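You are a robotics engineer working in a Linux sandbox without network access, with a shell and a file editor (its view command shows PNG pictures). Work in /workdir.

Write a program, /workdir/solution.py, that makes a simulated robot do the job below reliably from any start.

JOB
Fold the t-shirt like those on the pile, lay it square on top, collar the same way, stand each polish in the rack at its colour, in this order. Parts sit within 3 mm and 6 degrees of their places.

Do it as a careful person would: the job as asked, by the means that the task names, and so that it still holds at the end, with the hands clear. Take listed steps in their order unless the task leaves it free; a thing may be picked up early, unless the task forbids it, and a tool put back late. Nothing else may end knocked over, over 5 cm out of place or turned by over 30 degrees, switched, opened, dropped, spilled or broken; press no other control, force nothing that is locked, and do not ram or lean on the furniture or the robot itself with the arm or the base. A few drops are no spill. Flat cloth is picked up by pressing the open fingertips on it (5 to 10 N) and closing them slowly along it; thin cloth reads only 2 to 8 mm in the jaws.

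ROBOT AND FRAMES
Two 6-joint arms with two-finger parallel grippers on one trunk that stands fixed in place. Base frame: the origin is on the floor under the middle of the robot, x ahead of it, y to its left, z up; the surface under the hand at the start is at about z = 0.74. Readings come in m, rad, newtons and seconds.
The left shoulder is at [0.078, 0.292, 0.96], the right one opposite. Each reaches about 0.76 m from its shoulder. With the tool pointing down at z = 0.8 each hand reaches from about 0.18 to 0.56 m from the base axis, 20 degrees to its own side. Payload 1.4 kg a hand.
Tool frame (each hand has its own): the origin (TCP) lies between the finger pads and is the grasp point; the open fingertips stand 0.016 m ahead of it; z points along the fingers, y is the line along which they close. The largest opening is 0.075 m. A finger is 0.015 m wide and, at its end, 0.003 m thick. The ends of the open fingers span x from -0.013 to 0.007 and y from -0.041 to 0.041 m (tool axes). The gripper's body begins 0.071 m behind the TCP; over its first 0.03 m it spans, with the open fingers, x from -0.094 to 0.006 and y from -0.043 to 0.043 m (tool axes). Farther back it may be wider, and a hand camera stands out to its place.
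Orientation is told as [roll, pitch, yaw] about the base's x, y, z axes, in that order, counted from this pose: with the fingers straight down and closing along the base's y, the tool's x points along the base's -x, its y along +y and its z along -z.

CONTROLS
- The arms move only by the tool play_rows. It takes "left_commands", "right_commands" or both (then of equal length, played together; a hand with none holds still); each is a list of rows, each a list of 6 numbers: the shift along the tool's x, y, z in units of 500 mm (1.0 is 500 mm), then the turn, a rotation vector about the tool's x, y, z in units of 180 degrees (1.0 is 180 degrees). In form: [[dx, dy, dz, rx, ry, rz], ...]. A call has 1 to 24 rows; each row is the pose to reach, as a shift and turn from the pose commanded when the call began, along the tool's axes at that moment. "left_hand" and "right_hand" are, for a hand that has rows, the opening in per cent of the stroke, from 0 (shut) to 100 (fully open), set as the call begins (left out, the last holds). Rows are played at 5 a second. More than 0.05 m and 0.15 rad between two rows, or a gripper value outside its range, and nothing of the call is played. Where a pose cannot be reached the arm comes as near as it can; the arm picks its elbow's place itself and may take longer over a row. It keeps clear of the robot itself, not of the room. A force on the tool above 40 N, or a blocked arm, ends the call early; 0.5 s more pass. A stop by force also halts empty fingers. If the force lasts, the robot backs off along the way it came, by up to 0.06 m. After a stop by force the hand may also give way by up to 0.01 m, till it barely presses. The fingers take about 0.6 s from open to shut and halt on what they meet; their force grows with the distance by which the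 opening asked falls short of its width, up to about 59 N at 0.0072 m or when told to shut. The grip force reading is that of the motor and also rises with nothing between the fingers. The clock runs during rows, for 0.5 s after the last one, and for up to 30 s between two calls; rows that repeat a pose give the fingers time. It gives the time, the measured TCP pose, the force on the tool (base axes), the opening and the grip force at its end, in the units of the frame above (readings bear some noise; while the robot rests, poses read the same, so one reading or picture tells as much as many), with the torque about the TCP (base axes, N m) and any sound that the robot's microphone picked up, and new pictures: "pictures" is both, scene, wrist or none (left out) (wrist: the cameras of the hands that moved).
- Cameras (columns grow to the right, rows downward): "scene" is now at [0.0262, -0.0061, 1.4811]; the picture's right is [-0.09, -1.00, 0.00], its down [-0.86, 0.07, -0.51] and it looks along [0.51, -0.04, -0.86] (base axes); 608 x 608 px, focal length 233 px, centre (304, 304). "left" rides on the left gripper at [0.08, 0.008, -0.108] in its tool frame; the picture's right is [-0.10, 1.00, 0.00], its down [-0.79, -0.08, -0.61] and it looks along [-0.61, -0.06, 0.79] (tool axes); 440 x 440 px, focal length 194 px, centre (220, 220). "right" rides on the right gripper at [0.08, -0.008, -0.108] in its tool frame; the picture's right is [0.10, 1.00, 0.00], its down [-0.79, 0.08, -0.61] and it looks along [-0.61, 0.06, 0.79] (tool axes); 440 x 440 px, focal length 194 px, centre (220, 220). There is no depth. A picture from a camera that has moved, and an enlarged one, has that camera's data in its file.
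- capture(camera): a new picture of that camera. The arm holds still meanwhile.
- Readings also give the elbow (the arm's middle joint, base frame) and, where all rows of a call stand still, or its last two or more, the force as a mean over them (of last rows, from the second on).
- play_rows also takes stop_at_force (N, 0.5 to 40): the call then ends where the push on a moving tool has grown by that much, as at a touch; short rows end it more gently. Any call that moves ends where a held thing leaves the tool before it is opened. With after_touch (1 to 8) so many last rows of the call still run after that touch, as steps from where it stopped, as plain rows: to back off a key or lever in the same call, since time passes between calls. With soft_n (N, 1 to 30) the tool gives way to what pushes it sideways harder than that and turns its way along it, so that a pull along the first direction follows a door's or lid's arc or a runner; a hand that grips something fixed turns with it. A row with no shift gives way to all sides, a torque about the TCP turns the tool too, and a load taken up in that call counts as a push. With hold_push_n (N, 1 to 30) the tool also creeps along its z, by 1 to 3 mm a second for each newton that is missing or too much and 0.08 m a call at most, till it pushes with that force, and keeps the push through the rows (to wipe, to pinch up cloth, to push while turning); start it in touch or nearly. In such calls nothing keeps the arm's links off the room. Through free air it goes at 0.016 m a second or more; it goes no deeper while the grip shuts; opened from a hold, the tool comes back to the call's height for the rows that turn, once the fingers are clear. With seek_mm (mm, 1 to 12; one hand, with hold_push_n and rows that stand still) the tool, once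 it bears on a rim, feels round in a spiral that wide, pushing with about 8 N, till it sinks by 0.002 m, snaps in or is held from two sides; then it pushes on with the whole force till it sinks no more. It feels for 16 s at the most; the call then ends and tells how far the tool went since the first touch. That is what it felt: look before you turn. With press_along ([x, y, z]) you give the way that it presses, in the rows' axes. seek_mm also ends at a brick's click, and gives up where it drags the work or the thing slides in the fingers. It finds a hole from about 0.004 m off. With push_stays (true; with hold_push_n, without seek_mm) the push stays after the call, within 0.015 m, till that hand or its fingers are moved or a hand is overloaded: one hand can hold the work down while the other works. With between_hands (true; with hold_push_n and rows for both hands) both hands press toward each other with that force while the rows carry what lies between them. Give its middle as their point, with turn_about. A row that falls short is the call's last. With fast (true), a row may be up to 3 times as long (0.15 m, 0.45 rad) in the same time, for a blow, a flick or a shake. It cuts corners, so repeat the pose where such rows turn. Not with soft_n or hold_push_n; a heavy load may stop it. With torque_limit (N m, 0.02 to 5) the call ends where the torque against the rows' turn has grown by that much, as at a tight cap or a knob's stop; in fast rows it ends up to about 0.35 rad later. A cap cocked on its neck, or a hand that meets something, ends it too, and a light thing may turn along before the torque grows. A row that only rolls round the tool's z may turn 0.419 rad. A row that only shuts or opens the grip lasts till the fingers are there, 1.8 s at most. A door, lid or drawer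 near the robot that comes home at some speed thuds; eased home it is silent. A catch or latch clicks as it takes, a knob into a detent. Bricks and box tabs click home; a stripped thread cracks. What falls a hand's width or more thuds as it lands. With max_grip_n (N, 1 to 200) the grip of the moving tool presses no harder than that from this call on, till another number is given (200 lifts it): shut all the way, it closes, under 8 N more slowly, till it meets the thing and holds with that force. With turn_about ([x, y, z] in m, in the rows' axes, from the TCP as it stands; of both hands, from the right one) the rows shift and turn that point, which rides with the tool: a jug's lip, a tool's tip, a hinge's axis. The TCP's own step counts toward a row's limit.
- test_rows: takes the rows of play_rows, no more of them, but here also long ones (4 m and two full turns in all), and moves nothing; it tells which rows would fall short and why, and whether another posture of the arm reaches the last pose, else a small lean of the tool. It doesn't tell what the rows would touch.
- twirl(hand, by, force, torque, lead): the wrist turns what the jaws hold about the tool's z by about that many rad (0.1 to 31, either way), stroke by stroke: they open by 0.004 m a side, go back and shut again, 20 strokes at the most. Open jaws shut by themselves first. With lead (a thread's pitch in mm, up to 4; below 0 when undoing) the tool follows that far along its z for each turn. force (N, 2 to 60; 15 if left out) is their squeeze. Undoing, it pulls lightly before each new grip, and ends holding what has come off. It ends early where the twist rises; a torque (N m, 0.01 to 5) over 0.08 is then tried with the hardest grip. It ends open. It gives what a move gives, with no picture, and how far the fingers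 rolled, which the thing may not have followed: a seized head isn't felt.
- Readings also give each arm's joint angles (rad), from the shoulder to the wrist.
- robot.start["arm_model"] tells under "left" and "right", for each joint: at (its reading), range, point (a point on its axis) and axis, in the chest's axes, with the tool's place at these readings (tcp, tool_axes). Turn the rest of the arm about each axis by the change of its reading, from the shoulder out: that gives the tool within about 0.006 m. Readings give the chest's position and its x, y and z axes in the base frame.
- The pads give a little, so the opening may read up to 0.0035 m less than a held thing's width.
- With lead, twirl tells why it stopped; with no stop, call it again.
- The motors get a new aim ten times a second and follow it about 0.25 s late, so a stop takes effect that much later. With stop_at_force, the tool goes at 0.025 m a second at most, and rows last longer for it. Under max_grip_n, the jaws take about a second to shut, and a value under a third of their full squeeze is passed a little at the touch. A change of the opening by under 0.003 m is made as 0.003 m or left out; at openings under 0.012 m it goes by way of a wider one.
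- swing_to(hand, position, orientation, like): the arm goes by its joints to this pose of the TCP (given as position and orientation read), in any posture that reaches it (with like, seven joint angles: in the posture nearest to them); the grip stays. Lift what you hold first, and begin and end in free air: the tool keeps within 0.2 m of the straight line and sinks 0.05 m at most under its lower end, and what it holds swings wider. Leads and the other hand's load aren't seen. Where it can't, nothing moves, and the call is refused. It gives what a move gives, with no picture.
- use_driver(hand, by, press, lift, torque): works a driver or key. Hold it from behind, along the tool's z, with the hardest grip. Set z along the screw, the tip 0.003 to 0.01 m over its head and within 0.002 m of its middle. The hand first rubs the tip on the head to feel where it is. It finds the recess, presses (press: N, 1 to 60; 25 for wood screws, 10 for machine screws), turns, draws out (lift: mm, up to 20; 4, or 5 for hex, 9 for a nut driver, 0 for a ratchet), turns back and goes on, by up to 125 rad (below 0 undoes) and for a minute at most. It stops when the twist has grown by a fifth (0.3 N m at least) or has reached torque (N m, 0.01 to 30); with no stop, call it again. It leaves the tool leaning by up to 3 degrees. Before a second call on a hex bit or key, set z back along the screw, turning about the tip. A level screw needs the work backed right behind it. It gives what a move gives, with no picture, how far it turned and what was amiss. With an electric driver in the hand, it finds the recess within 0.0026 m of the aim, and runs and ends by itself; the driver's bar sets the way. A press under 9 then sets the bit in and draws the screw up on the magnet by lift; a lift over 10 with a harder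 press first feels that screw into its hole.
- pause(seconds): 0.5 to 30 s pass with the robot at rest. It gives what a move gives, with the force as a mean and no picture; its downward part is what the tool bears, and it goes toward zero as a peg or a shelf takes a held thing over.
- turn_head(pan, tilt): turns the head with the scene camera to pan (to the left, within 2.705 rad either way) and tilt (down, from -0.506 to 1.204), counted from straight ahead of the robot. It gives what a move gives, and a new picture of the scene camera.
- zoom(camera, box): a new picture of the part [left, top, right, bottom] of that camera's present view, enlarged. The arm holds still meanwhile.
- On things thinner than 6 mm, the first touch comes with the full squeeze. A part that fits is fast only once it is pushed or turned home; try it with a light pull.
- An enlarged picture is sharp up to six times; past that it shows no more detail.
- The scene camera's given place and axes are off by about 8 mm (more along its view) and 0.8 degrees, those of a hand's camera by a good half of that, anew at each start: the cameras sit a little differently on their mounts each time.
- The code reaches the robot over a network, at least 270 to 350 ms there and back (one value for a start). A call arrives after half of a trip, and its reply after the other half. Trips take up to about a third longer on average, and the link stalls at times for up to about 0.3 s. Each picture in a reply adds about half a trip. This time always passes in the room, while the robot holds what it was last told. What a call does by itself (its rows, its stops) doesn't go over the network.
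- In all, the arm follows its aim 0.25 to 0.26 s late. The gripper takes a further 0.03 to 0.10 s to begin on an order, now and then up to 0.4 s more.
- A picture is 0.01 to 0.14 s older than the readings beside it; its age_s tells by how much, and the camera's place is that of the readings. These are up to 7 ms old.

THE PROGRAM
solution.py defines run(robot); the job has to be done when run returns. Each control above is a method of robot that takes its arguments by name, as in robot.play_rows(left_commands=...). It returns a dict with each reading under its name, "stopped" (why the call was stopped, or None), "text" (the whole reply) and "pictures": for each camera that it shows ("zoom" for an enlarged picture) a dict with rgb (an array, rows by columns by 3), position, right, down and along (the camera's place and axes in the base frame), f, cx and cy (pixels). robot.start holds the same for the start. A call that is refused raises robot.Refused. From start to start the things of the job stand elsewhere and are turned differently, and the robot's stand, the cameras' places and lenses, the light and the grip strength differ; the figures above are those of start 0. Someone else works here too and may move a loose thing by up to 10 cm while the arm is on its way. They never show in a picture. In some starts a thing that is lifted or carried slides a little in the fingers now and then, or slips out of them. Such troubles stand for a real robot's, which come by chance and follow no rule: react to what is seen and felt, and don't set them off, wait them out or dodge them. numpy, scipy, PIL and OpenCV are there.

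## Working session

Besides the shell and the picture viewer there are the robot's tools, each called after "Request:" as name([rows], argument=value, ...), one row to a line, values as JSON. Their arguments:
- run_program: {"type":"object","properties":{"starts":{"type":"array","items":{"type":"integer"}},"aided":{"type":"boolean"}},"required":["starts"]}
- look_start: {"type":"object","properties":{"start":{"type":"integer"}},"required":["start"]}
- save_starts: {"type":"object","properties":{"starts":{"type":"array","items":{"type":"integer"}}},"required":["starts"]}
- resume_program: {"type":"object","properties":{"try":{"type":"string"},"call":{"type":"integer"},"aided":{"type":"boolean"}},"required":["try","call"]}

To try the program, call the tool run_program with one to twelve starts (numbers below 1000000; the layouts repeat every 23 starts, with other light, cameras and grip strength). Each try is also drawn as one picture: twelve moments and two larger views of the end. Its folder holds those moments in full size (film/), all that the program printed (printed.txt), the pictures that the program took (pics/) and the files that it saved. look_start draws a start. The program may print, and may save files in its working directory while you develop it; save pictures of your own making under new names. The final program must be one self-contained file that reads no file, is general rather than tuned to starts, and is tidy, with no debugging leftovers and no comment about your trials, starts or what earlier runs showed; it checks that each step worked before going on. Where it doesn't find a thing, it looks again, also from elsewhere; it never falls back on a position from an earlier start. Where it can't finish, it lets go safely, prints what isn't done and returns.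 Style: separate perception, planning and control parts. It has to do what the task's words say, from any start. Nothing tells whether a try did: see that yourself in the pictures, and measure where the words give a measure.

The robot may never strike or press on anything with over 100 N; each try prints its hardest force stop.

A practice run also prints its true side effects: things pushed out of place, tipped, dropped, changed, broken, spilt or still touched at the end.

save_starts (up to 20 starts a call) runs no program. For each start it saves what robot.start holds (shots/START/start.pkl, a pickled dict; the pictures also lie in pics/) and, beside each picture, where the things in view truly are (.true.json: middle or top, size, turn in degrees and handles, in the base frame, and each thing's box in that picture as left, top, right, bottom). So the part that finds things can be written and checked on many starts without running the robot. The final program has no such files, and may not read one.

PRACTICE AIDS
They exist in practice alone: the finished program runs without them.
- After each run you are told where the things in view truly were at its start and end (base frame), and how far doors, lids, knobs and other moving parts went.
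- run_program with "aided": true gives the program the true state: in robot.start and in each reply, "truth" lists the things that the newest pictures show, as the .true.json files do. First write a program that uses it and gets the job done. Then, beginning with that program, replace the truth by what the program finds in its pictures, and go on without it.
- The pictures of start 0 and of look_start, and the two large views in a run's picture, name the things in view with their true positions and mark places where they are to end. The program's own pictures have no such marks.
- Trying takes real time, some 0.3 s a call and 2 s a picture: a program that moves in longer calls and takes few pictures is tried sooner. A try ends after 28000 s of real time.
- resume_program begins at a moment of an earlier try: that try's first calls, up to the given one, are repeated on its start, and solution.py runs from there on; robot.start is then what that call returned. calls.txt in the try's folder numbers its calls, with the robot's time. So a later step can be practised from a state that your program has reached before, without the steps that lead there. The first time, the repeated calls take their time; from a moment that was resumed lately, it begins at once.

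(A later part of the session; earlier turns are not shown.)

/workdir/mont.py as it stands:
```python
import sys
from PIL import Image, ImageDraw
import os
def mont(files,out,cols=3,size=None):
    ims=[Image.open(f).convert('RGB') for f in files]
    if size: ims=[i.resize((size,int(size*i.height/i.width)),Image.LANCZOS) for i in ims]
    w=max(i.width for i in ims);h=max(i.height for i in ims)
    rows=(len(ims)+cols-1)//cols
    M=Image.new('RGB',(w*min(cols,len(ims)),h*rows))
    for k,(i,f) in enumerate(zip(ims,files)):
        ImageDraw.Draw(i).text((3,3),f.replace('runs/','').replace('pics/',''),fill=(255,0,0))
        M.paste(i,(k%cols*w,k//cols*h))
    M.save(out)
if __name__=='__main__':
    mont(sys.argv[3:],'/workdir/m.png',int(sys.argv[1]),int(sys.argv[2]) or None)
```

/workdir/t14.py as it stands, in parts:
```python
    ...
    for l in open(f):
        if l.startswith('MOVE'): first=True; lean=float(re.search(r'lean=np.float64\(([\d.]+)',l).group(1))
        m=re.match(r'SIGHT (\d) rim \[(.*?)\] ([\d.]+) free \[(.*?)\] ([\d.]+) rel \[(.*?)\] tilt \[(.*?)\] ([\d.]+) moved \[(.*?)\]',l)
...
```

Request:
run_program(starts=[3024,3025,3026,3027,3028,3029,3030,3031,3032,3033,3034,3035])

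```text
start 3024: the program ran to its end; ended at 711 s after 323 calls; force stops 0; side effects: none; picture: runs/038_start3024/film.png
truly, at the start (base frame, m): green t-shirt middle [0.474, -0.14, 0.742], its own corners (two of the hem, then the upper outer ends) [[0.214, 0.042, 0.742], [0.214, -0.322, 0.743], [0.601, -0.415, 0.743], [0.601, 0.134, 0.743]], the middle of its top edge [0.698, -0.14, 0.742], 100% lying open; party rack middle [0.578, 0.295, 0.75], turned -33.0 degrees; party polish middle [0.42, 0.113, 0.766], turned -82.0 degrees; party polish middle [0.444, 0.299, 0.766], turned -147.0 degrees; party polish middle [0.265, 0.218, 0.766], turned 102.0 degrees; party polish middle [0.353, 0.131, 0.766], turned -52.0 degrees; party polish middle [0.225, 0.142, 0.766], turned -95.0 degrees
truly, at the end (base frame, m): green t-shirt middle [0.486, -0.568, 0.795], its own corners (two of the hem, then the upper outer ends) [[0.535, -0.483, 0.783], [0.555, -0.526, 0.783], [0.495, -0.529, 0.783], [0.533, -0.565, 0.809]], the middle of its top edge [0.592, -0.516, 0.787], 28% lying open; party rack middle [0.57, 0.296, 0.75], turned -33.0 degrees; party polish middle [0.545, 0.349, 0.776], turned -50.0 degrees; party polish middle [0.587, 0.322, 0.776], turned -145.0 degrees; party polish middle [0.628, 0.295, 0.776], turned 173.0 degrees; party polish middle [0.538, 0.292, 0.776], turned -23.0 degrees; party polish middle [0.579, 0.265, 0.776], turned -5.0 degrees; folded green t-shirt middle [0.489, -0.565, 0.771], turned -56.0 degrees; folded green t-shirt middle [0.492, -0.57, 0.75], turned -58.0 degrees
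Done: getting ready.
Done: making room for the shirt.
Done: folding the shirt onto the pile.
Done: leaving the pile in its place.
Done: standing the polishes in the rack.

start 3025: the program ran to its end; ended at 564 s after 248 calls; force stops 0; side effects: none; picture: runs/038_start3025/film.png
truly, at the start (base frame, m): green t-shirt middle [0.474, -0.14, 0.742], its own corners (two of the hem, then the upper outer ends) [[0.214, 0.042, 0.742], [0.214, -0.322, 0.743], [0.601, -0.414, 0.743], [0.601, 0.134, 0.743]], the middle of its top edge [0.698, -0.14, 0.742], 100% lying open; party rack middle [0.578, 0.24, 0.75], turned -70.0 degrees; party polish middle [0.351, 0.176, 0.766], turned -170.0 degrees; party polish middle [0.365, 0.271, 0.766], turned -148.0 degrees; party polish middle [0.305, 0.34, 0.766], turned 134.0 degrees; party polish middle [0.303, 0.128, 0.766], turned 121.0 degrees; party polish middle [0.312, 0.225, 0.766], turned -105.0 degrees
truly, at the end (base frame, m): green t-shirt middle [0.405, -0.556, 0.794], its own corners (two of the hem, then the upper outer ends) [[0.523, -0.523, 0.783], [0.519, -0.593, 0.783], [0.426, -0.517, 0.782], [0.414, -0.563, 0.8]], the middle of its top edge [0.525, -0.568, 0.787], 27% lying open; party rack middle [0.567, 0.241, 0.75], turned -69.0 degrees; party polish middle [0.578, 0.299, 0.776], turned -147.0 degrees; party polish middle [0.596, 0.252, 0.776], turned -147.0 degrees; party polish middle [0.613, 0.206, 0.776], turned 79.0 degrees; party polish middle [0.539, 0.257, 0.776], turned 161.0 degrees; party polish middle [0.556, 0.21, 0.776], turned -88.0 degrees; folded green t-shirt middle [0.409, -0.563, 0.771], turned -93.0 degrees; folded green t-shirt middle [0.411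, -0.567, 0.75], turned -94.0 degrees
Done: getting ready.
Done: making room for the shirt.
Done: folding the shirt onto the pile.
Done: leaving the pile in its place.
Done: standing the polishes in the rack.

start 3026: the program ran to its end; ended at 507 s after 230 calls; force stops 0; side effects: none; picture: runs/038_start3026/film.png
truly, at the start (base frame, m): green t-shirt middle [0.524, -0.09, 0.742], its own corners (two of the hem, then the upper outer ends) [[0.264, 0.092, 0.742], [0.264, -0.272, 0.743], [0.651, -0.365, 0.743], [0.651, 0.184, 0.743]], the middle of its top edge [0.748, -0.09, 0.742], 100% lying open; party rack middle [0.623, 0.299, 0.75], turned -89.0 degrees; party polish middle [0.451, 0.164, 0.766], turned -11.0 degrees; party polish middle [0.374, 0.321, 0.766], turned -5.0 degrees; party polish middle [0.273, 0.249, 0.766], turned -89.0 degrees; party polish middle [0.504, 0.214, 0.766], turned -139.0 degrees; party polish middle [0.379, 0.194, 0.766], turned -70.0 degrees
truly, at the end (base frame, m): green t-shirt middle [0.524, -0.09, 0.742], its own corners (two of the hem, then the upper outer ends) [[0.264, 0.092, 0.742], [0.264, -0.272, 0.743], [0.651, -0.365, 0.743], [0.651, 0.184, 0.743]], the middle of its top edge [0.748, -0.09, 0.742], 100% lying open; party rack middle [0.609, 0.3, 0.75], turned -89.0 degrees; party polish middle [0.639, 0.35, 0.776], turned 10.0 degrees; party polish middle [0.641, 0.301, 0.776], turned -10.0 degrees; party polish middle [0.273, 0.249, 0.766], turned -89.0 degrees; party polish middle [0.587, 0.324, 0.776], turned -123.0 degrees; party polish middle [0.588, 0.274, 0.776], turned -54.0 degrees; folded green t-shirt middle [0.434, -0.488, 0.771], turned -86.0 degrees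; folded green t-shirt middle [0.433, -0.483, 0.75], turned -89.0 degrees
Done: getting ready.
Done: making room for the shirt.
Not done: folding the shirt onto the pile (the right hand cannot reach [ 0.72 -0.06  0.74]).
Done: leaving the pile in its place.
Not done: standing the polishes in the rack (only 4 of 5 polishes stand in the rack).

start 3027: the program ran to its end; ended at 588 s after 266 calls; force stops 0; side effects: none; picture: runs/038_start3027/film.png
truly, at the start (base frame, m): green t-shirt middle [0.524, -0.14, 0.742], its own corners (two of the hem, then the upper outer ends) [[0.264, 0.042, 0.742], [0.264, -0.322, 0.743], [0.651, -0.415, 0.743], [0.651, 0.134, 0.743]], the middle of its top edge [0.748, -0.14, 0.742], 100% lying open; party rack middle [0.691, 0.243, 0.75], turned 53.0 degrees; party polish middle [0.53, 0.161, 0.766], turned -1.0 degrees; party polish middle [0.564, 0.279, 0.766], turned 105.0 degrees; party polish middle [0.503, 0.3, 0.766], turned 22.0 degrees; party polish middle [0.465, 0.142, 0.766], turned -83.0 degrees; party polish middle [0.509, 0.206, 0.766], turned -62.0 degrees
truly, at the end (base frame, m): green t-shirt middle [0.507, -0.555, 0.793], its own corners (two of the hem, then the upper outer ends) [[0.63, -0.536, 0.783], [0.61, -0.604, 0.783], [0.527, -0.518, 0.782], [0.538, -0.565, 0.798]], the middle of its top edge [0.622, -0.582, 0.789], 28% lying open; party rack middle [0.675, 0.245, 0.75], turned 53.0 degrees; party polish middle [0.619, 0.224, 0.776], turned 18.0 degrees; party polish middle [0.65, 0.264, 0.776], turned 102.0 degrees; party polish middle [0.681, 0.304, 0.776], turned 11.0 degrees; party polish middle [0.677, 0.213, 0.776], turned -58.0 degrees; party polish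 middle [0.707, 0.252, 0.776], turned -46.0 degrees; folded green t-shirt middle [0.506, -0.556, 0.771], turned -101.0 degrees; folded green t-shirt middle [0.505, -0.564, 0.75], turned -103.0 degrees
Done: getting ready.
Done: making room for the shirt.
Done: folding the shirt onto the pile.
Done: leaving the pile in its place.
Done: standing the polishes in the rack.

start 3028: the program ran to its end; ended at 550 s after 242 calls; force stops 0; side effects: none; picture: runs/038_start3028/film.png
truly, at the start (base frame, m): green t-shirt middle [0.474, -0.14, 0.742], its own corners (two of the hem, then the upper outer ends) [[0.214, 0.042, 0.742], [0.214, -0.322, 0.743], [0.601, -0.415, 0.743], [0.601, 0.134, 0.743]], the middle of its top edge [0.698, -0.14, 0.742], 100% lying open; party rack middle [0.579, 0.227, 0.75], turned -97.0 degrees; party polish middle [0.422, 0.255, 0.766], turned 177.0 degrees; party polish middle [0.442, 0.306, 0.766], turned -138.0 degrees; party polish middle [0.339, 0.347, 0.766], turned -35.0 degrees; party polish middle [0.438, 0.191, 0.766], turned 56.0 degrees; party polish middle [0.345, 0.108, 0.766], turned -134.0 degrees
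truly, at the end (base frame, m): green t-shirt middle [0.402, -0.527, 0.797], its own corners (two of the hem, then the upper outer ends) [[0.522, -0.525, 0.783], [0.493, -0.577, 0.783], [0.412, -0.492, 0.782], [0.425, -0.573, 0.806]], the middle of its top edge [0.51, -0.584, 0.791], 26% lying open; party rack middle [0.568, 0.229, 0.75], turned -95.0 degrees; party polish middle [0.604, 0.276, 0.776], turned -179.0 degrees; party polish middle [0.6, 0.226, 0.776], turned -147.0 degrees; party polish middle [0.595, 0.177, 0.776], turned -55.0 degrees; party polish middle [0.55, 0.256, 0.776], turned 68.0 degrees; party polish middle [0.546, 0.206, 0.776], turned -110.0 degrees; folded green t-shirt middle [0.41, -0.534, 0.771], turned -105.0 degrees; folded green t-shirt middle [0.412, -0.539, 0.75], turned -105.0 degrees
Done: getting ready.
Done: making room for the shirt.
Done: folding the shirt onto the pile.
Done: leaving the pile in its place.
Done: standing the polishes in the rack.

start 3029: the program ran to its end; ended at 518 s after 238 calls; force stops 0; side effects: none; picture: runs/038_start3029/film.png
truly, at the start (base frame, m): green t-shirt middle [0.474, -0.14, 0.742], its own corners (two of the hem, then the upper outer ends) [[0.214, 0.042, 0.742], [0.214, -0.322, 0.743], [0.601, -0.415, 0.743], [0.601, 0.134, 0.743]], the middle of its top edge [0.698, -0.14, 0.742], 100% lying open; party rack middle [0.557, 0.229, 0.75], turned -89.0 degrees; party polish middle [0.344, 0.099, 0.766], turned -64.0 degrees; party polish middle [0.629, 0.341, 0.766], turned -146.0 degrees; party polish middle [0.326, 0.246, 0.766], turned -90.0 degrees; party polish middle [0.413, 0.127, 0.766], turned -31.0 degrees; party polish middle [0.425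, 0.259, 0.766], turned 57.0 degrees
truly, at the end (base frame, m): green t-shirt middle [0.394, -0.518, 0.793], its own corners (two of the hem, then the upper outer ends) [[0.517, -0.516, 0.783], [0.498, -0.561, 0.783], [0.418, -0.499, 0.783], [0.404, -0.562, 0.799]], the middle of its top edge [0.509, -0.545, 0.792], 29% lying open; party rack middle [0.549, 0.23, 0.75], turned -89.0 degrees; party polish middle [0.579, 0.28, 0.776], turned -34.0 degrees; party polish middle [0.58, 0.231, 0.776], turned -157.0 degrees; party polish middle [0.581, 0.18, 0.776], turned -90.0 degrees; party polish middle [0.527, 0.255, 0.776], turned -14.0 degrees; party polish middle [0.528, 0.205, 0.776], turned 52.0 degrees; folded green t-shirt middle [0.401, -0.523, 0.771], turned -102.0 degrees; folded green t-shirt middle [0.403, -0.531, 0.75], turned -106.0 degrees
Done: getting ready.
Done: making room for the shirt.
Done: folding the shirt onto the pile.
Done: leaving the pile in its place.
Done: standing the polishes in the rack.

start 3030: the program ran to its end; ended at 625 s after 276 calls; force stops 0; side effects: none; picture: runs/038_start3030/film.png
truly, at the start (base frame, m): green t-shirt middle [0.524, -0.14, 0.742], its own corners (two of the hem, then the upper outer ends) [[0.264, 0.042, 0.742], [0.264, -0.322, 0.743], [0.651, -0.415, 0.743], [0.651, 0.134, 0.743]], the middle of its top edge [0.748, -0.14, 0.742], 100% lying open; party rack middle [0.685, 0.256, 0.75], turned -33.0 degrees; party polish middle [0.505, 0.189, 0.766], turned -81.0 degrees; party polish middle [0.549, 0.368, 0.766], turned 97.0 degrees; party polish middle [0.469, 0.283, 0.766], turned 82.0 degrees; party polish middle [0.448, 0.129, 0.766], turned 153.0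 degrees; party polish middle [0.482, 0.07, 0.766], turned -108.0 degrees
truly, at the end (base frame, m): green t-shirt middle [0.481, -0.561, 0.796], its own corners (two of the hem, then the upper outer ends) [[0.599, -0.528, 0.783], [0.584, -0.61, 0.783], [0.484, -0.542, 0.782], [0.522, -0.595, 0.798]], the middle of its top edge [0.596, -0.575, 0.789], 27% lying open; party rack middle [0.669, 0.258, 0.75], turned -31.0 degrees; party polish middle [0.642, 0.311, 0.776], turned -66.0 degrees; party polish middle [0.684, 0.285, 0.776], turned 87.0 degrees; party polish middle [0.728, 0.259, 0.776], turned 82.0 degrees; party polish middle [0.636, 0.253, 0.776], turned 172.0 degrees; party polish middle [0.679, 0.227, 0.776], turned -84.0 degrees; folded green t-shirt middle [0.496, -0.566, 0.771], turned -89.0 degrees; folded green t-shirt middle [0.497, -0.569, 0.75], turned -91.0 degrees
Done: getting ready.
Done: making room for the shirt.
Done: folding the shirt onto the pile.
Done: leaving the pile in its place.
Done: standing the polishes in the rack.

start 3031: the program ran to its end; ended at 582 s after 262 calls; force stops 1, the hardest at 40 N; side effects: none; picture: runs/038_start3031/film.png
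truly, at the start (base frame, m): green t-shirt middle [0.474, -0.14, 0.742], its own corners (two of the hem, then the upper outer ends) [[0.214, 0.042, 0.742], [0.214, -0.322, 0.743], [0.601, -0.414, 0.743], [0.601, 0.134, 0.743]], the middle of its top edge [0.698, -0.14, 0.742], 100% lying open; party rack middle [0.579, 0.251, 0.75], turned 78.0 degrees; party polish middle [0.429, 0.138, 0.766], turned -58.0 degrees; party polish middle [0.435, 0.305, 0.766], turned 103.0 degrees; party polish middle [0.476, 0.39, 0.766], turned -174.0 degrees; party polish middle [0.459, 0.222, 0.766], turned -100.0 degrees; party polish middle [0.346, 0.136, 0.766], turned 132.0 degrees
truly, at the end (base frame, m): green t-shirt middle [0.413, -0.544, 0.794], its own corners (two of the hem, then the upper outer ends) [[0.532, -0.51, 0.783], [0.518, -0.572, 0.783], [0.42, -0.51, 0.782], [0.43, -0.549, 0.798]], the middle of its top edge [0.535, -0.553, 0.788], 28% lying open; party rack middle [0.571, 0.252, 0.75], turned 79.0 degrees; party polish middle [0.531, 0.209, 0.776], turned -43.0 degrees; party polish middle [0.54, 0.258, 0.776], turned 97.0 degrees; party polish middle [0.55, 0.307, 0.776], turned 174.0 degrees; party polish middle [0.587, 0.224, 0.776], turned -97.0 degrees; party polish middle [0.596, 0.273, 0.776], turned 161.0 degrees; folded green t-shirt middle [0.423, -0.547, 0.771], turned -90.0 degrees; folded green t-shirt middle [0.426, -0.548, 0.75], turned -91.0 degrees
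Done: getting ready.
Done: making room for the shirt.
Done: folding the shirt onto the pile.
Done: leaving the pile in its place.
Done: standing the polishes in the rack.

start 3032: the program ran to its end; ended at 556 s after 244 calls; force stops 0; side effects: none; picture: runs/038_start3032/film.png
truly, at the start (base frame, m): green t-shirt middle [0.524, -0.14, 0.742], its own corners (two of the hem, then the upper outer ends) [[0.264, 0.042, 0.742], [0.264, -0.322, 0.743], [0.651, -0.414, 0.743], [0.651, 0.134, 0.743]], the middle of its top edge [0.748, -0.14, 0.742], 100% lying open; party rack middle [0.645, 0.303, 0.75], turned 45.0 degrees; party polish middle [0.511, 0.095, 0.766], turned -128.0 degrees; party polish middle [0.496, 0.308, 0.766], turned 140.0 degrees; party polish middle [0.505, 0.374, 0.766], turned 141.0 degrees; party polish middle [0.403, 0.178, 0.766], turned -70.0 degrees; party polish middle [0.405, 0.322, 0.766], turned 109.0 degrees
truly, at the end (base frame, m): green t-shirt middle [0.432, -0.539, 0.795], its own corners (two of the hem, then the upper outer ends) [[0.512, -0.476, 0.796], [0.53, -0.539, 0.783], [0.417, -0.505, 0.783], [0.489, -0.557, 0.796]], the middle of its top edge [0.554, -0.542, 0.786], 28% lying open; party rack middle [0.633, 0.304, 0.75], turned 46.0 degrees; party polish middle [0.576, 0.29, 0.776], turned -95.0 degrees; party polish middle [0.61, 0.326, 0.776], turned 142.0 degrees; party polish middle [0.646, 0.361, 0.776], turned 136.0 degrees; party polish middle [0.631, 0.272, 0.776], turned -53.0 degrees; party polish middle [0.665, 0.308, 0.776], turned 107.0 degrees; folded green t-shirt middle [0.448, -0.541, 0.771], turned -82.0 degrees; folded green t-shirt middle [0.453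, -0.538, 0.75], turned -84.0 degrees
Done: getting ready.
Done: making room for the shirt.
Done: folding the shirt onto the pile.
Done: leaving the pile in its place.
Done: standing the polishes in the rack.

start 3033: the program ran to its end; ended at 537 s after 242 calls; force stops 0; side effects: none; picture: runs/038_start3033/film.png
truly, at the start (base frame, m): green t-shirt middle [0.474, -0.14, 0.742], its own corners (two of the hem, then the upper outer ends) [[0.214, 0.042, 0.742], [0.214, -0.322, 0.743], [0.601, -0.415, 0.743], [0.601, 0.134, 0.743]], the middle of its top edge [0.698, -0.14, 0.742], 100% lying open; party rack middle [0.663, 0.247, 0.75], turned -161.0 degrees; party polish middle [0.471, 0.17, 0.766], turned -73.0 degrees; party polish middle [0.527, 0.367, 0.766], turned 64.0 degrees; party polish middle [0.447, 0.334, 0.766], turned 60.0 degrees; party polish middle [0.36, 0.215, 0.766], turned 11.0 degrees; party polish middle [0.259, 0.102, 0.766], turned 85.0 degrees
truly, at the end (base frame, m): green t-shirt middle [0.401, -0.527, 0.795], its own corners (two of the hem, then the upper outer ends) [[0.514, -0.487, 0.783], [0.517, -0.564, 0.783], [0.41, -0.482, 0.782], [0.425, -0.567, 0.8]], the middle of its top edge [0.517, -0.532, 0.793], 26% lying open; party rack middle [0.649, 0.251, 0.75], turned -163.0 degrees; party polish middle [0.706, 0.236, 0.776], turned -31.0 degrees; party polish middle [0.658, 0.221, 0.776], turned 47.0 degrees; party polish middle [0.61, 0.206, 0.776], turned 46.0 degrees; party polish middle [0.667, 0.278, 0.776], turned 23.0 degrees; party polish middle [0.619, 0.263, 0.776], turned -152.0 degrees; folded green t-shirt middle [0.407, -0.535, 0.771], turned -85.0 degrees; folded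 green t-shirt middle [0.412, -0.53, 0.75], turned -86.0 degrees
Done: getting ready.
Done: making room for the shirt.
Done: folding the shirt onto the pile.
Done: leaving the pile in its place.
Done: standing the polishes in the rack.

start 3034: the program ran to its end; ended at 527 s after 241 calls; force stops 0; side effects: none; picture: runs/038_start3034/film.png
truly, at the start (base frame, m): green t-shirt middle [0.474, -0.14, 0.742], its own corners (two of the hem, then the upper outer ends) [[0.214, 0.042, 0.742], [0.214, -0.322, 0.743], [0.601, -0.415, 0.743], [0.601, 0.134, 0.743]], the middle of its top edge [0.698, -0.14, 0.742], 100% lying open; party rack middle [0.672, 0.248, 0.75], turned -43.0 degrees; party polish middle [0.379, 0.143, 0.766], turned -12.0 degrees; party polish middle [0.506, 0.242, 0.766], turned -39.0 degrees; party polish middle [0.481, 0.439, 0.766], turned -82.0 degrees; party polish middle [0.308, 0.111, 0.766], turned -116.0 degrees; party polish middle [0.492, 0.308, 0.766], turned 20.0 degrees
truly, at the end (base frame, m): green t-shirt middle [0.358, -0.493, 0.796], its own corners (two of the hem, then the upper outer ends) [[0.475, -0.446, 0.788], [0.473, -0.519, 0.783], [0.398, -0.462, 0.782], [0.368, -0.531, 0.803]], the middle of its top edge [0.472, -0.504, 0.791], 26% lying open; party rack middle [0.658, 0.249, 0.75], turned -43.0 degrees; party polish middle [0.643, 0.306, 0.776], turned 15.0 degrees; party polish middle [0.679, 0.272, 0.776], turned -35.0 degrees; party polish middle [0.716, 0.238, 0.776], turned -105.0 degrees; party polish middle [0.626, 0.251, 0.776], turned -62.0 degrees; party polish middle [0.662, 0.217, 0.776], turned 9.0 degrees; folded green t-shirt middle [0.361, -0.504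, 0.771], turned -92.0 degrees; folded green t-shirt middle [0.363, -0.507, 0.75], turned -93.0 degrees
Done: getting ready.
Done: making room for the shirt.
Done: folding the shirt onto the pile.
Done: leaving the pile in its place.
Done: standing the polishes in the rack.

start 3035: the program ran to its end; ended at 564 s after 246 calls; force stops 0; side effects: none; picture: runs/038_start3035/film.png
truly, at the start (base frame, m): green t-shirt middle [0.474, -0.14, 0.742], its own corners (two of the hem, then the upper outer ends) [[0.214, 0.042, 0.742], [0.214, -0.322, 0.743], [0.601, -0.414, 0.743], [0.601, 0.134, 0.743]], the middle of its top edge [0.698, -0.14, 0.742], 100% lying open; party rack middle [0.689, 0.252, 0.75], turned 78.0 degrees; party polish middle [0.376, 0.147, 0.766], turned -157.0 degrees; party polish middle [0.434, 0.32, 0.766], turned -172.0 degrees; party polish middle [0.265, 0.225, 0.766], turned -72.0 degrees; party polish middle [0.53, 0.247, 0.766], turned -96.0 degrees; party polish middle [0.465, 0.232, 0.766], turned -165.0 degrees
truly, at the end (base frame, m): green t-shirt middle [0.436, -0.546, 0.796], its own corners (two of the hem, then the upper outer ends) [[0.559, -0.526, 0.783], [0.524, -0.578, 0.783], [0.447, -0.518, 0.782], [0.469, -0.589, 0.801]], the middle of its top edge [0.553, -0.575, 0.787], 27% lying open; party rack middle [0.673, 0.254, 0.75], turned 80.0 degrees; party polish middle [0.634, 0.21, 0.776], turned -117.0 degrees; party polish middle [0.643, 0.26, 0.776], turned 180.0 degrees; party polish middle [0.652, 0.309, 0.776], turned 15.0 degrees; party polish middle [0.689, 0.226, 0.776], turned -95.0 degrees; party polish middle [0.698, 0.275, 0.776], turned -168.0 degrees; folded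 green t-shirt middle [0.451, -0.552, 0.771], turned -95.0 degrees; folded green t-shirt middle [0.453, -0.558, 0.75], turned -97.0 degrees
Done: getting ready.
Done: making room for the shirt.
Done: folding the shirt onto the pile.
Done: leaving the pile in its place.
Done: standing the polishes in the rack.
```

```bash
cd /workdir; grep -E "^(SHIRT|CAL|SURVEY|MOVE|ASIDE|PRE |TRY|Trace|  File|Trouble|solution)" runs/038_start3026/log.txt | sed 's/np.float64//g; s/array//g; s/cost=([0-9.]*), //; s/\([0-9]\.[0-9]\{3\}\)[0-9]*/\1/g' | cut -c1-200; ls runs/038_start3026/pics | grep png | tr '\n' ' '
```

```text
SHIRT F(0.264,-0.090,-0.0) 0.363 0.499
CAL left 0.669 [-0.2  0.2  0.  -0.6 -0.3 -1.2] [ 3.  1.  1. 23.  0. -1.  1.  1. -2.  0.]
CAL right 0.655 [-0.2 -0.1  0.1 -0.6  0.4 -2. ] [-6. -1.  3. 20.  8. -1. -3.  1.  0. -0.]
SHIRT F(0.264,-0.090,0.0) 0.363 0.499
SURVEY F(0.624,0.302,-88.6) 0.833 set() {0: ([ 0.59 , -0.074,  0.74 ]), 1: ([0.374, 0.326, 0.74 ]), 2: ([0.452, 0.166, 0.74 ]), 3: ([0.38 , 0.198, 0.74 ]), 4: ([0.506, 0.218, 0.74 ])}
ASIDE 2 Move(lean=(14.0), pick=(-19.188), put=(20.934), goal=([0.4 , 0.43, 0.74]))
PRE 2 [-1.8 -2.5  5.7] 0.86
SURVEY F(0.624,0.303,-88.6) 1.030 set() {0: ([ 0.59 , -0.074,  0.74 ]), 1: ([0.374, 0.326, 0.74 ]), 2: ([0.4  , 0.438, 0.74 ]), 3: ([0.38 , 0.198, 0.74 ]), 4: ([0.506, 0.218, 0.74 ])}
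ASIDE 0 Move(lean=(42.0), pick=(-35.472), put=(71.827), goal=([0.31, 0.4 , 0.74]))
PRE 0 [-16.1   8.6   3.5] 0.24
SURVEY F(0.624,0.303,-88.6) 1.027 set() {0: ([ 0.59 , -0.074,  0.74 ]), 1: ([0.374, 0.326, 0.74 ]), 2: ([0.4  , 0.438, 0.74 ]), 3: ([0.38 , 0.198, 0.74 ]), 4: ([0.506, 0.218, 0.74 ])}
ASIDE 0 Move(lean=(42.0), pick=(-35.472), put=(71.827), goal=([0.31, 0.4 , 0.74]))
PRE 0 [-16.9   9.8   4.8] 0.24
SURVEY F(0.624,0.303,-88.6) 1.032 set() {0: ([ 0.566, -0.056,  0.74 ]), 1: ([0.374, 0.326, 0.74 ]), 2: ([0.4  , 0.438, 0.74 ]), 3: ([0.38 , 0.198, 0.74 ]), 4: ([0.506, 0.218, 0.74 ])}
ASIDE 0 Move(lean=(36.0), pick=(-35.404), put=(61.827), goal=([0.31, 0.4 , 0.74]))
PRE 0 [ 8.3 -9.6  4.3] 0.25
SURVEY F(0.624,0.303,-88.6) 1.034 set() {0: ([ 0.566, -0.056,  0.74 ]), 1: ([0.374, 0.326, 0.74 ]), 2: ([0.4  , 0.438, 0.74 ]), 3: ([0.38 , 0.198, 0.74 ]), 4: ([0.506, 0.218, 0.74 ])}
ASIDE 0 Move(lean=(36.0), pick=(-35.404), put=(61.827), goal=([0.31, 0.4 , 0.74]))
PRE 0 [ 13.4 -13.1  -2.4] 0.18
SURVEY F(0.624,0.303,-88.6) 1.027 set() {0: ([ 0.566, -0.056,  0.74 ]), 1: ([0.374, 0.326, 0.74 ]), 2: ([0.4  , 0.438, 0.74 ]), 3: ([0.38 , 0.198, 0.74 ]), 4: ([0.506, 0.218, 0.74 ])}
ASIDE 0 Move(lean=(36.0), pick=(-35.404), put=(61.827), goal=([0.31, 0.4 , 0.74]))
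PRE 0 [ 10.4 -11.5   1.3] 0.3
SURVEY F(0.624,0.303,-88.6) 1.031 set() {0: ([ 0.566, -0.056,  0.74 ]), 1: ([0.374, 0.326, 0.74 ]), 2: ([0.4  , 0.438, 0.74 ]), 3: ([0.38 , 0.198, 0.74 ]), 4: ([0.506, 0.218, 0.74 ])}
ASIDE 0 Move(lean=(36.0), pick=(-35.404), put=(61.827), goal=([0.31, 0.4 , 0.74]))
PRE 0 [ 10.1 -10.2   3.1] 0.24
SURVEY F(0.624,0.303,-88.6) 1.033 set() {0: ([ 0.566, -0.056,  0.74 ]), 1: ([0.374, 0.326, 0.74 ]), 2: ([0.4  , 0.438, 0.74 ]), 3: ([0.38 , 0.198, 0.74 ]), 4: ([0.506, 0.218, 0.74 ])}
ASIDE 0 Move(lean=(36.0), pick=(-35.404), put=(61.827), goal=([0.31, 0.4 , 0.74]))
PRE 0 [  9.5 -10.7   3.2] 0.29
SURVEY F(0.624,0.303,-88.6) 1.031 set() {0: ([ 0.59 , -0.074,  0.74 ]), 1: ([0.374, 0.326, 0.74 ]), 2: ([0.4  , 0.438, 0.74 ]), 3: ([0.38 , 0.198, 0.74 ]), 4: ([0.506, 0.218, 0.74 ])}
ASIDE 0 Move(lean=(42.0), pick=(-35.472), put=(71.827), goal=([0.31, 0.4 , 0.74]))
PRE 0 [-15.8   8.5   3.3] 0.25
SURVEY F(0.624,0.303,-88.6) 1.033 set() {0: ([ 0.566, -0.056,  0.74 ]), 1: ([0.374, 0.326, 0.74 ]), 2: ([0.4  , 0.438, 0.74 ]), 3: ([0.38 , 0.198, 0.74 ]), 4: ([0.506, 0.218, 0.74 ])}
ASIDE 0 Move(lean=(36.0), pick=(-35.404), put=(61.827), goal=([0.31, 0.4 , 0.74]))
PRE 0 [ 8.9 -9.9  4.1] 0.25
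SHIRT F(0.486,-0.271,82.7) 0.481 0.457
Traceback (most recent call last):
  File "solution.py", line 1874, in attempt
  File "solution.py", line 1558, in fold_in_half
  File "solution.py", line 1503, in hover
  File "solution.py", line 849, in pinch
  File "solution.py", line 845, in hands
  File "solution.py", line 245, in nearest
SURVEY F(0.624,0.302,-88.6) 1.026 set() {0: ([ 0.59 , -0.074,  0.74 ]), 1: ([0.374, 0.326, 0.74 ]), 2: ([0.4  , 0.438, 0.74 ]), 3: ([0.38 , 0.198, 0.74 ]), 4: ([0.506, 0.218, 0.74 ])}
MOVE 0 Move(lean=(42.0), pick=(-35.472), put=(-4.568), goal=([0.657, 0.253, 0.75  ]))
PRE 0 [-16.3   8.8   3.6] 0.26
SURVEY F(0.624,0.303,-88.6) 1.033 set() {0: ([ 0.566, -0.056,  0.74 ]), 1: ([0.374, 0.326, 0.74 ]), 2: ([0.4  , 0.438, 0.74 ]), 3: ([0.38 , 0.198, 0.74 ]), 4: ([0.506, 0.218, 0.74 ])}
MOVE 0 Move(lean=(36.0), pick=(-35.404), put=(-4.563), goal=([0.657, 0.253, 0.75  ]))
PRE 0 [ 11.8 -11.9   0. ] 0.19
SURVEY F(0.624,0.303,-88.6) 1.033 set() {0: ([0.272, 0.252, 0.74 ]), 1: ([0.374, 0.326, 0.74 ]), 2: ([0.4  , 0.438, 0.74 ]), 3: ([0.38 , 0.198, 0.74 ]), 4: ([0.506, 0.218, 0.74 ])}
MOVE 0 Move(lean=(32.0), pick=(-73.280), put=(-4.562), goal=([0.657, 0.253, 0.75  ]))
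PRE 0 [3.1 1.1 5.8] 0.54
SURVEY F(0.624,0.303,-88.6) 1.029 set() {0: ([0.272, 0.252, 0.74 ]), 1: ([0.374, 0.326, 0.74 ]), 2: ([0.4  , 0.438, 0.74 ]), 3: ([0.38 , 0.198, 0.74 ]), 4: ([0.506, 0.218, 0.74 ])}
MOVE 2 Move(lean=(32.0), pick=(22.113), put=(5.073), goal=([0.655, 0.353, 0.75  ]))
PRE 2 [ 0.7 -8.3  5. ] 0.78
TRY IN
SURVEY F(0.621,0.302,-87.0) 1.003 {np.int64(2)} {0: ([ 0.59 , -0.074,  0.74 ]), 1: ([0.374, 0.326, 0.74 ]), 2: ([0.651, 0.354, 0.75 ]), 3: ([0.38 , 0.198, 0.74 ]), 4: ([0.506, 0.218, 0.74 ])}
MOVE 1 Move(lean=(30.0), pick=(4.559), put=(0.272), goal=([0.653, 0.304 , 0.75  ]))
PRE 1 [ 0.3 -6.2  4.6] 0.82
TRY IN
SURVEY F(0.618,0.302,-87.6) 0.977 {np.int64(1), np.int64(2)} {0: ([ 0.566, -0.056,  0.74 ]), 1: ([0.65 , 0.304, 0.75 ]), 2: ([0.648, 0.354, 0.75 ]), 3: ([0.38 , 0.198, 0.74 ]), 4: ([0.506, 0.218, 0.74
MOVE 3 Move(lean=(18.0), pick=(-18.059), put=(-2.644), goal=([0.599 , 0.276, 0.75  ]))
PRE 3 [-1.  -3.9  4.9] 0.85
TRY IN
SURVEY F(0.614,0.303,-89.9) 0.902 {np.int64(1), np.int64(2), np.int64(3)} {0: ([ 0.566, -0.056,  0.74 ]), 1: ([0.646, 0.303, 0.75 ]), 2: ([0.646, 0.353, 0.75 ]), 3: ([0.594, 0.278, 0.75 ]), 4: ([0.506
MOVE 4 Move(lean=(18.0), pick=(-10.650), put=(2.893), goal=([0.593, 0.328 , 0.75  ]))
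PRE 4 [-2.3 -6.   4.6] 0.88
TRY IN
SURVEY F(0.610,0.303,-89.2) 0.851 {np.int64(1), np.int64(2), np.int64(3), np.int64(4)} {0: ([ 0.59 , -0.074,  0.74 ]), 1: ([0.643, 0.304, 0.75 ]), 2: ([0.642, 0.354, 0.75 ]), 3: ([0.591, 0.278, 0.75 ]
Traceback (most recent call last):
  File "solution.py", line 1874, in attempt
  File "solution.py", line 1867, in fill
000_left.png 000_right.png 000_scene.png 003_scene.png 004_zoom.png 007_left.png 009_left.png 012_left.png 014_left.png 017_left.png 022_right.png 024_right.png 027_right.png 030_right.png 032_right.png 035_zoom.png 038_zoom.png 041_left.png 042_zoom.png 049_left.png 050_zoom.png 058_zoom.png 062_left.png 063_zoom.png 070_zoom.png 074_left.png 075_zoom.png 082_zoom.png 086_left.png 087_zoom.png 093_zoom.png 097_left.png 098_zoom.png 104_zoom.png 108_left.png 109_zoom.png 115_zoom.png 118_left.png 119_zoom.png 125_zoom.png 129_left.png 130_zoom.png 136_zoom.png 139_left.png 140_zoom.png 146_zoom.png 150_left.png 151_zoom.png 154_zoom.png 162_zoom.png 166_left.png 167_zoom.png 172_zoom.png 176_left.png 177_zoom.png 182_zoom.png 186_left.png 187_zoom.png 191_zoom.png 193_left.png 194_zoom.png 200_left.png 201_zoom.png 211_zoom.png 213_left.png 214_zoom.png 220_left.png 221_zoom.png 229_zoom.png 232_left.png 233_zoom.png 238_left.png 239_zoom.png 249_zoom.png 251_left.png 252_zoom.png 257_left.png 259_zoom.png 268_zoom.png 
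```

```bash
cd /workdir && python3 mont.py 2 608 runs/038_start3026/pics/{000_scene,002_scene,003_zoom}.png $(ls runs/038_start3026/pics/*_zoom.png | sed -n 3p)
```

```text
Traceback (most recent call last):
  File "/workdir/mont.py", line 15, in <module>
    mont(sys.argv[3:],'/workdir/m.png',int(sys.argv[1]),int(sys.argv[2]) or None)
    ~~~~^^^^^^^^^^^^^^^^^^^^^^^^^^^^^^^^^^^^^^^^^^^^^^^^^^^^^^^^^^^^^^^^^^^^^^^^^
  File "/workdir/mont.py", line 5, in mont
    ims=[Image.open(f).convert('RGB') for f in files]
         ~~~~~~~~~~^^^
FileNotFoundError: [Errno 2] No such file or directory: 'runs/038_start3026/pics/002_scene.png'
```

View /workdir/m.png

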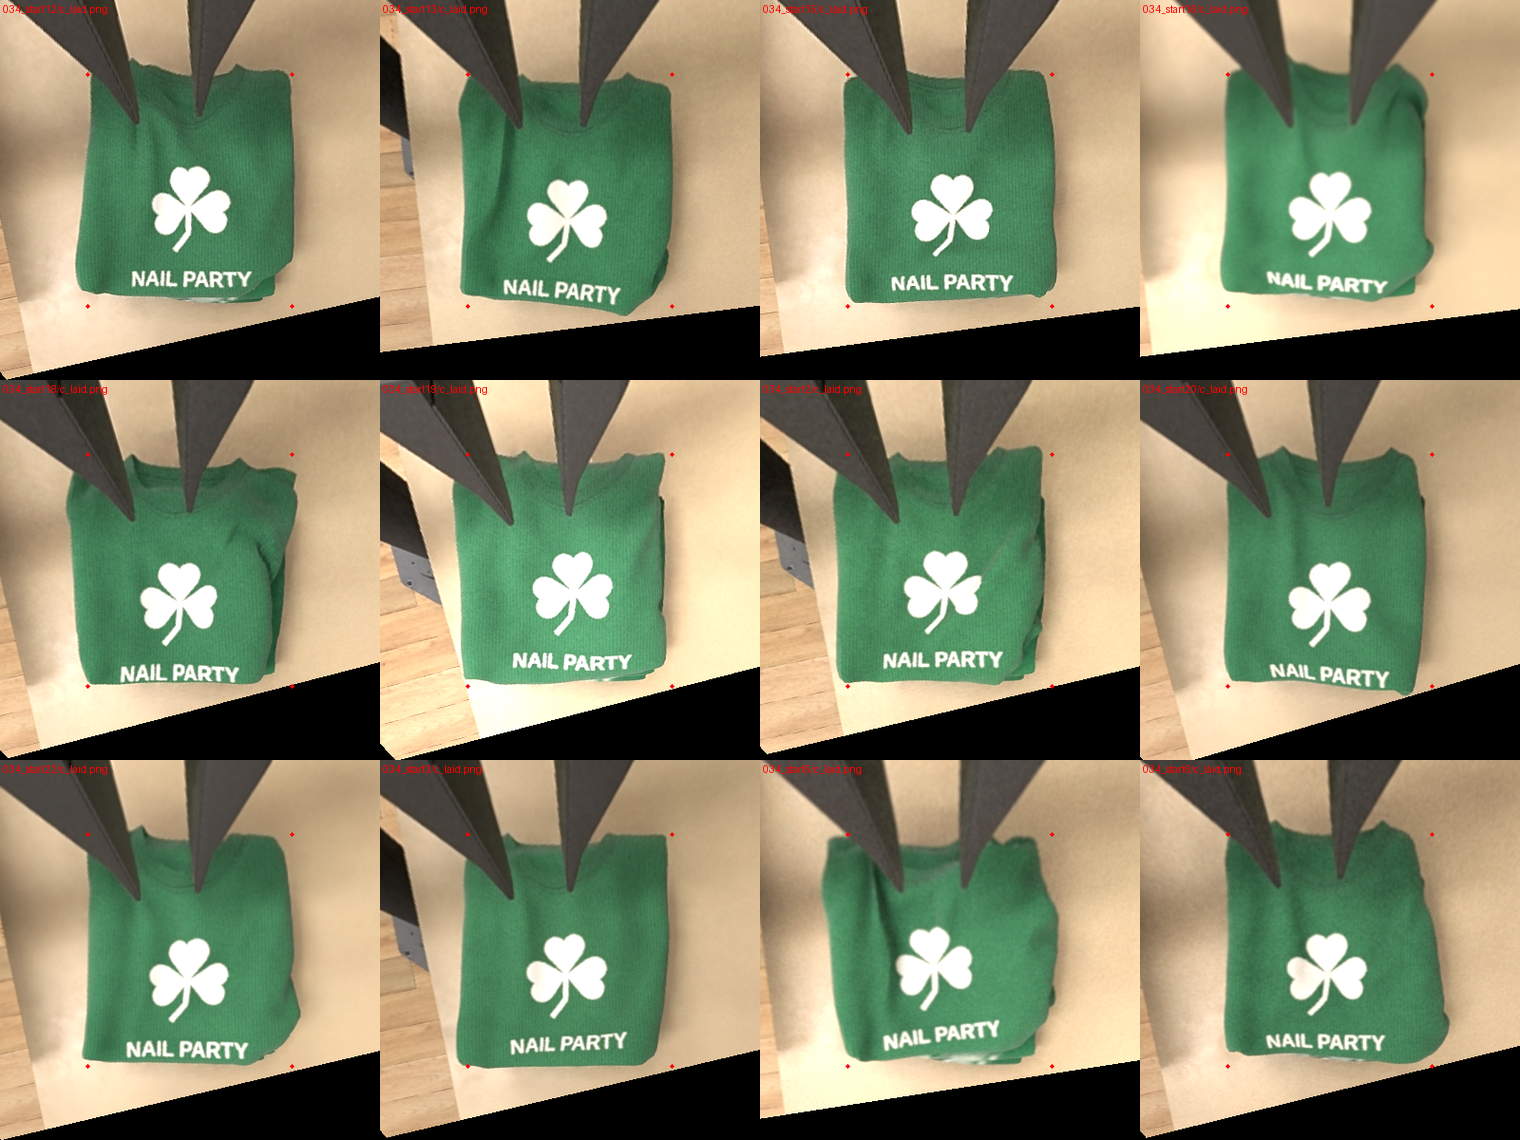

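```bash
cd /workdir && ls && wc -l src/*.py && cat mk.sh mkfinal.sh
```

```text
__pycache__
a.txt
b.txt
cal.pkl
cal.py
crop.py
e1.py
e2.py
e3.py
e4.py
e5.py
e6.py
ed.py
f1.py
f2.py
f3.py
f4.py
f5.py
f6.py
f7.py
fake.py
final.py
grid.py
hang.py
hp.py
keys.py
kin.py
lay.py
lib0.py
lib1.py
lk.py
m.png
m0.png
m1.png
m_a_slid.png
m_a_strip.png
m_b_packet.png
m_b_staged.png
m_c_end.png
m_c_mid.png
m_d_nudge.png
mk.sh
mkcal.py
mkfinal.sh
mont.py
p025.pkl
p1.py
pc.py
pd.py
pf.py
pics
piles.pkl
pl.py
po.py
pushes.pkl
runs
shots
sol023.py
sol025.py
sol026.py
sol031.py
sol034.py
sol036.py
sol037.py
sol038.py
solution.py
src
src_023
src_030
src_031
src_034
src_036
src_037
src_038
start0
summ.py
surv.py
sv2.py
t1.py
t10.py
t11.py
t12.py
t13.py
t14.py
t15.py
t16.py
t17.py
t18.py
t19.py
t2.py
t20.py
t21.py
t22.py
t23.py
t3.py
t30.py
t31.py
t32.py
t33.py
t34.py
t35.py
t4.py
t4.txt
t40.py
t41.py
t42.py
t43.py
t44.py
t45.py
t46.py
t47.py
t48.py
t49.py
t5.py
t50.py
t51.py
t52.py
t53.py
t6.py
t7.py
t8.py
t9.py
tv.py
wristfit.pkl
ws.py
x1.py
x10.py
x11.py
x12.py
x2.py
x3.py
x4.py
x5.py
x6.py
x7.py
x8.py
x9.py
   254 src/a_geometry.py
   305 src/b_perception.py
   251 src/b_polish.py
   316 src/c_planning.py
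   107 src/c_polish.py
   218 src/d_control.py
    86 src/dbg.py
   225 src/e_job.py
   191 src/e_polish.py
    27 src/e_run.py
  1980 total
#!/bin/bash
cd /workdir; (cat src/[a-e]_*.py; python3 keys.py; cat src/dbg.py "$@") > solution.py; python3 -m py_compile solution.py; date
#!/bin/bash
cd /workdir; cat src/[a-e]_*.py | grep -v '#DBG$' > ${1:-final.py}; python3 -m py_compile ${1:-final.py}; wc -l ${1:-final.py}
```

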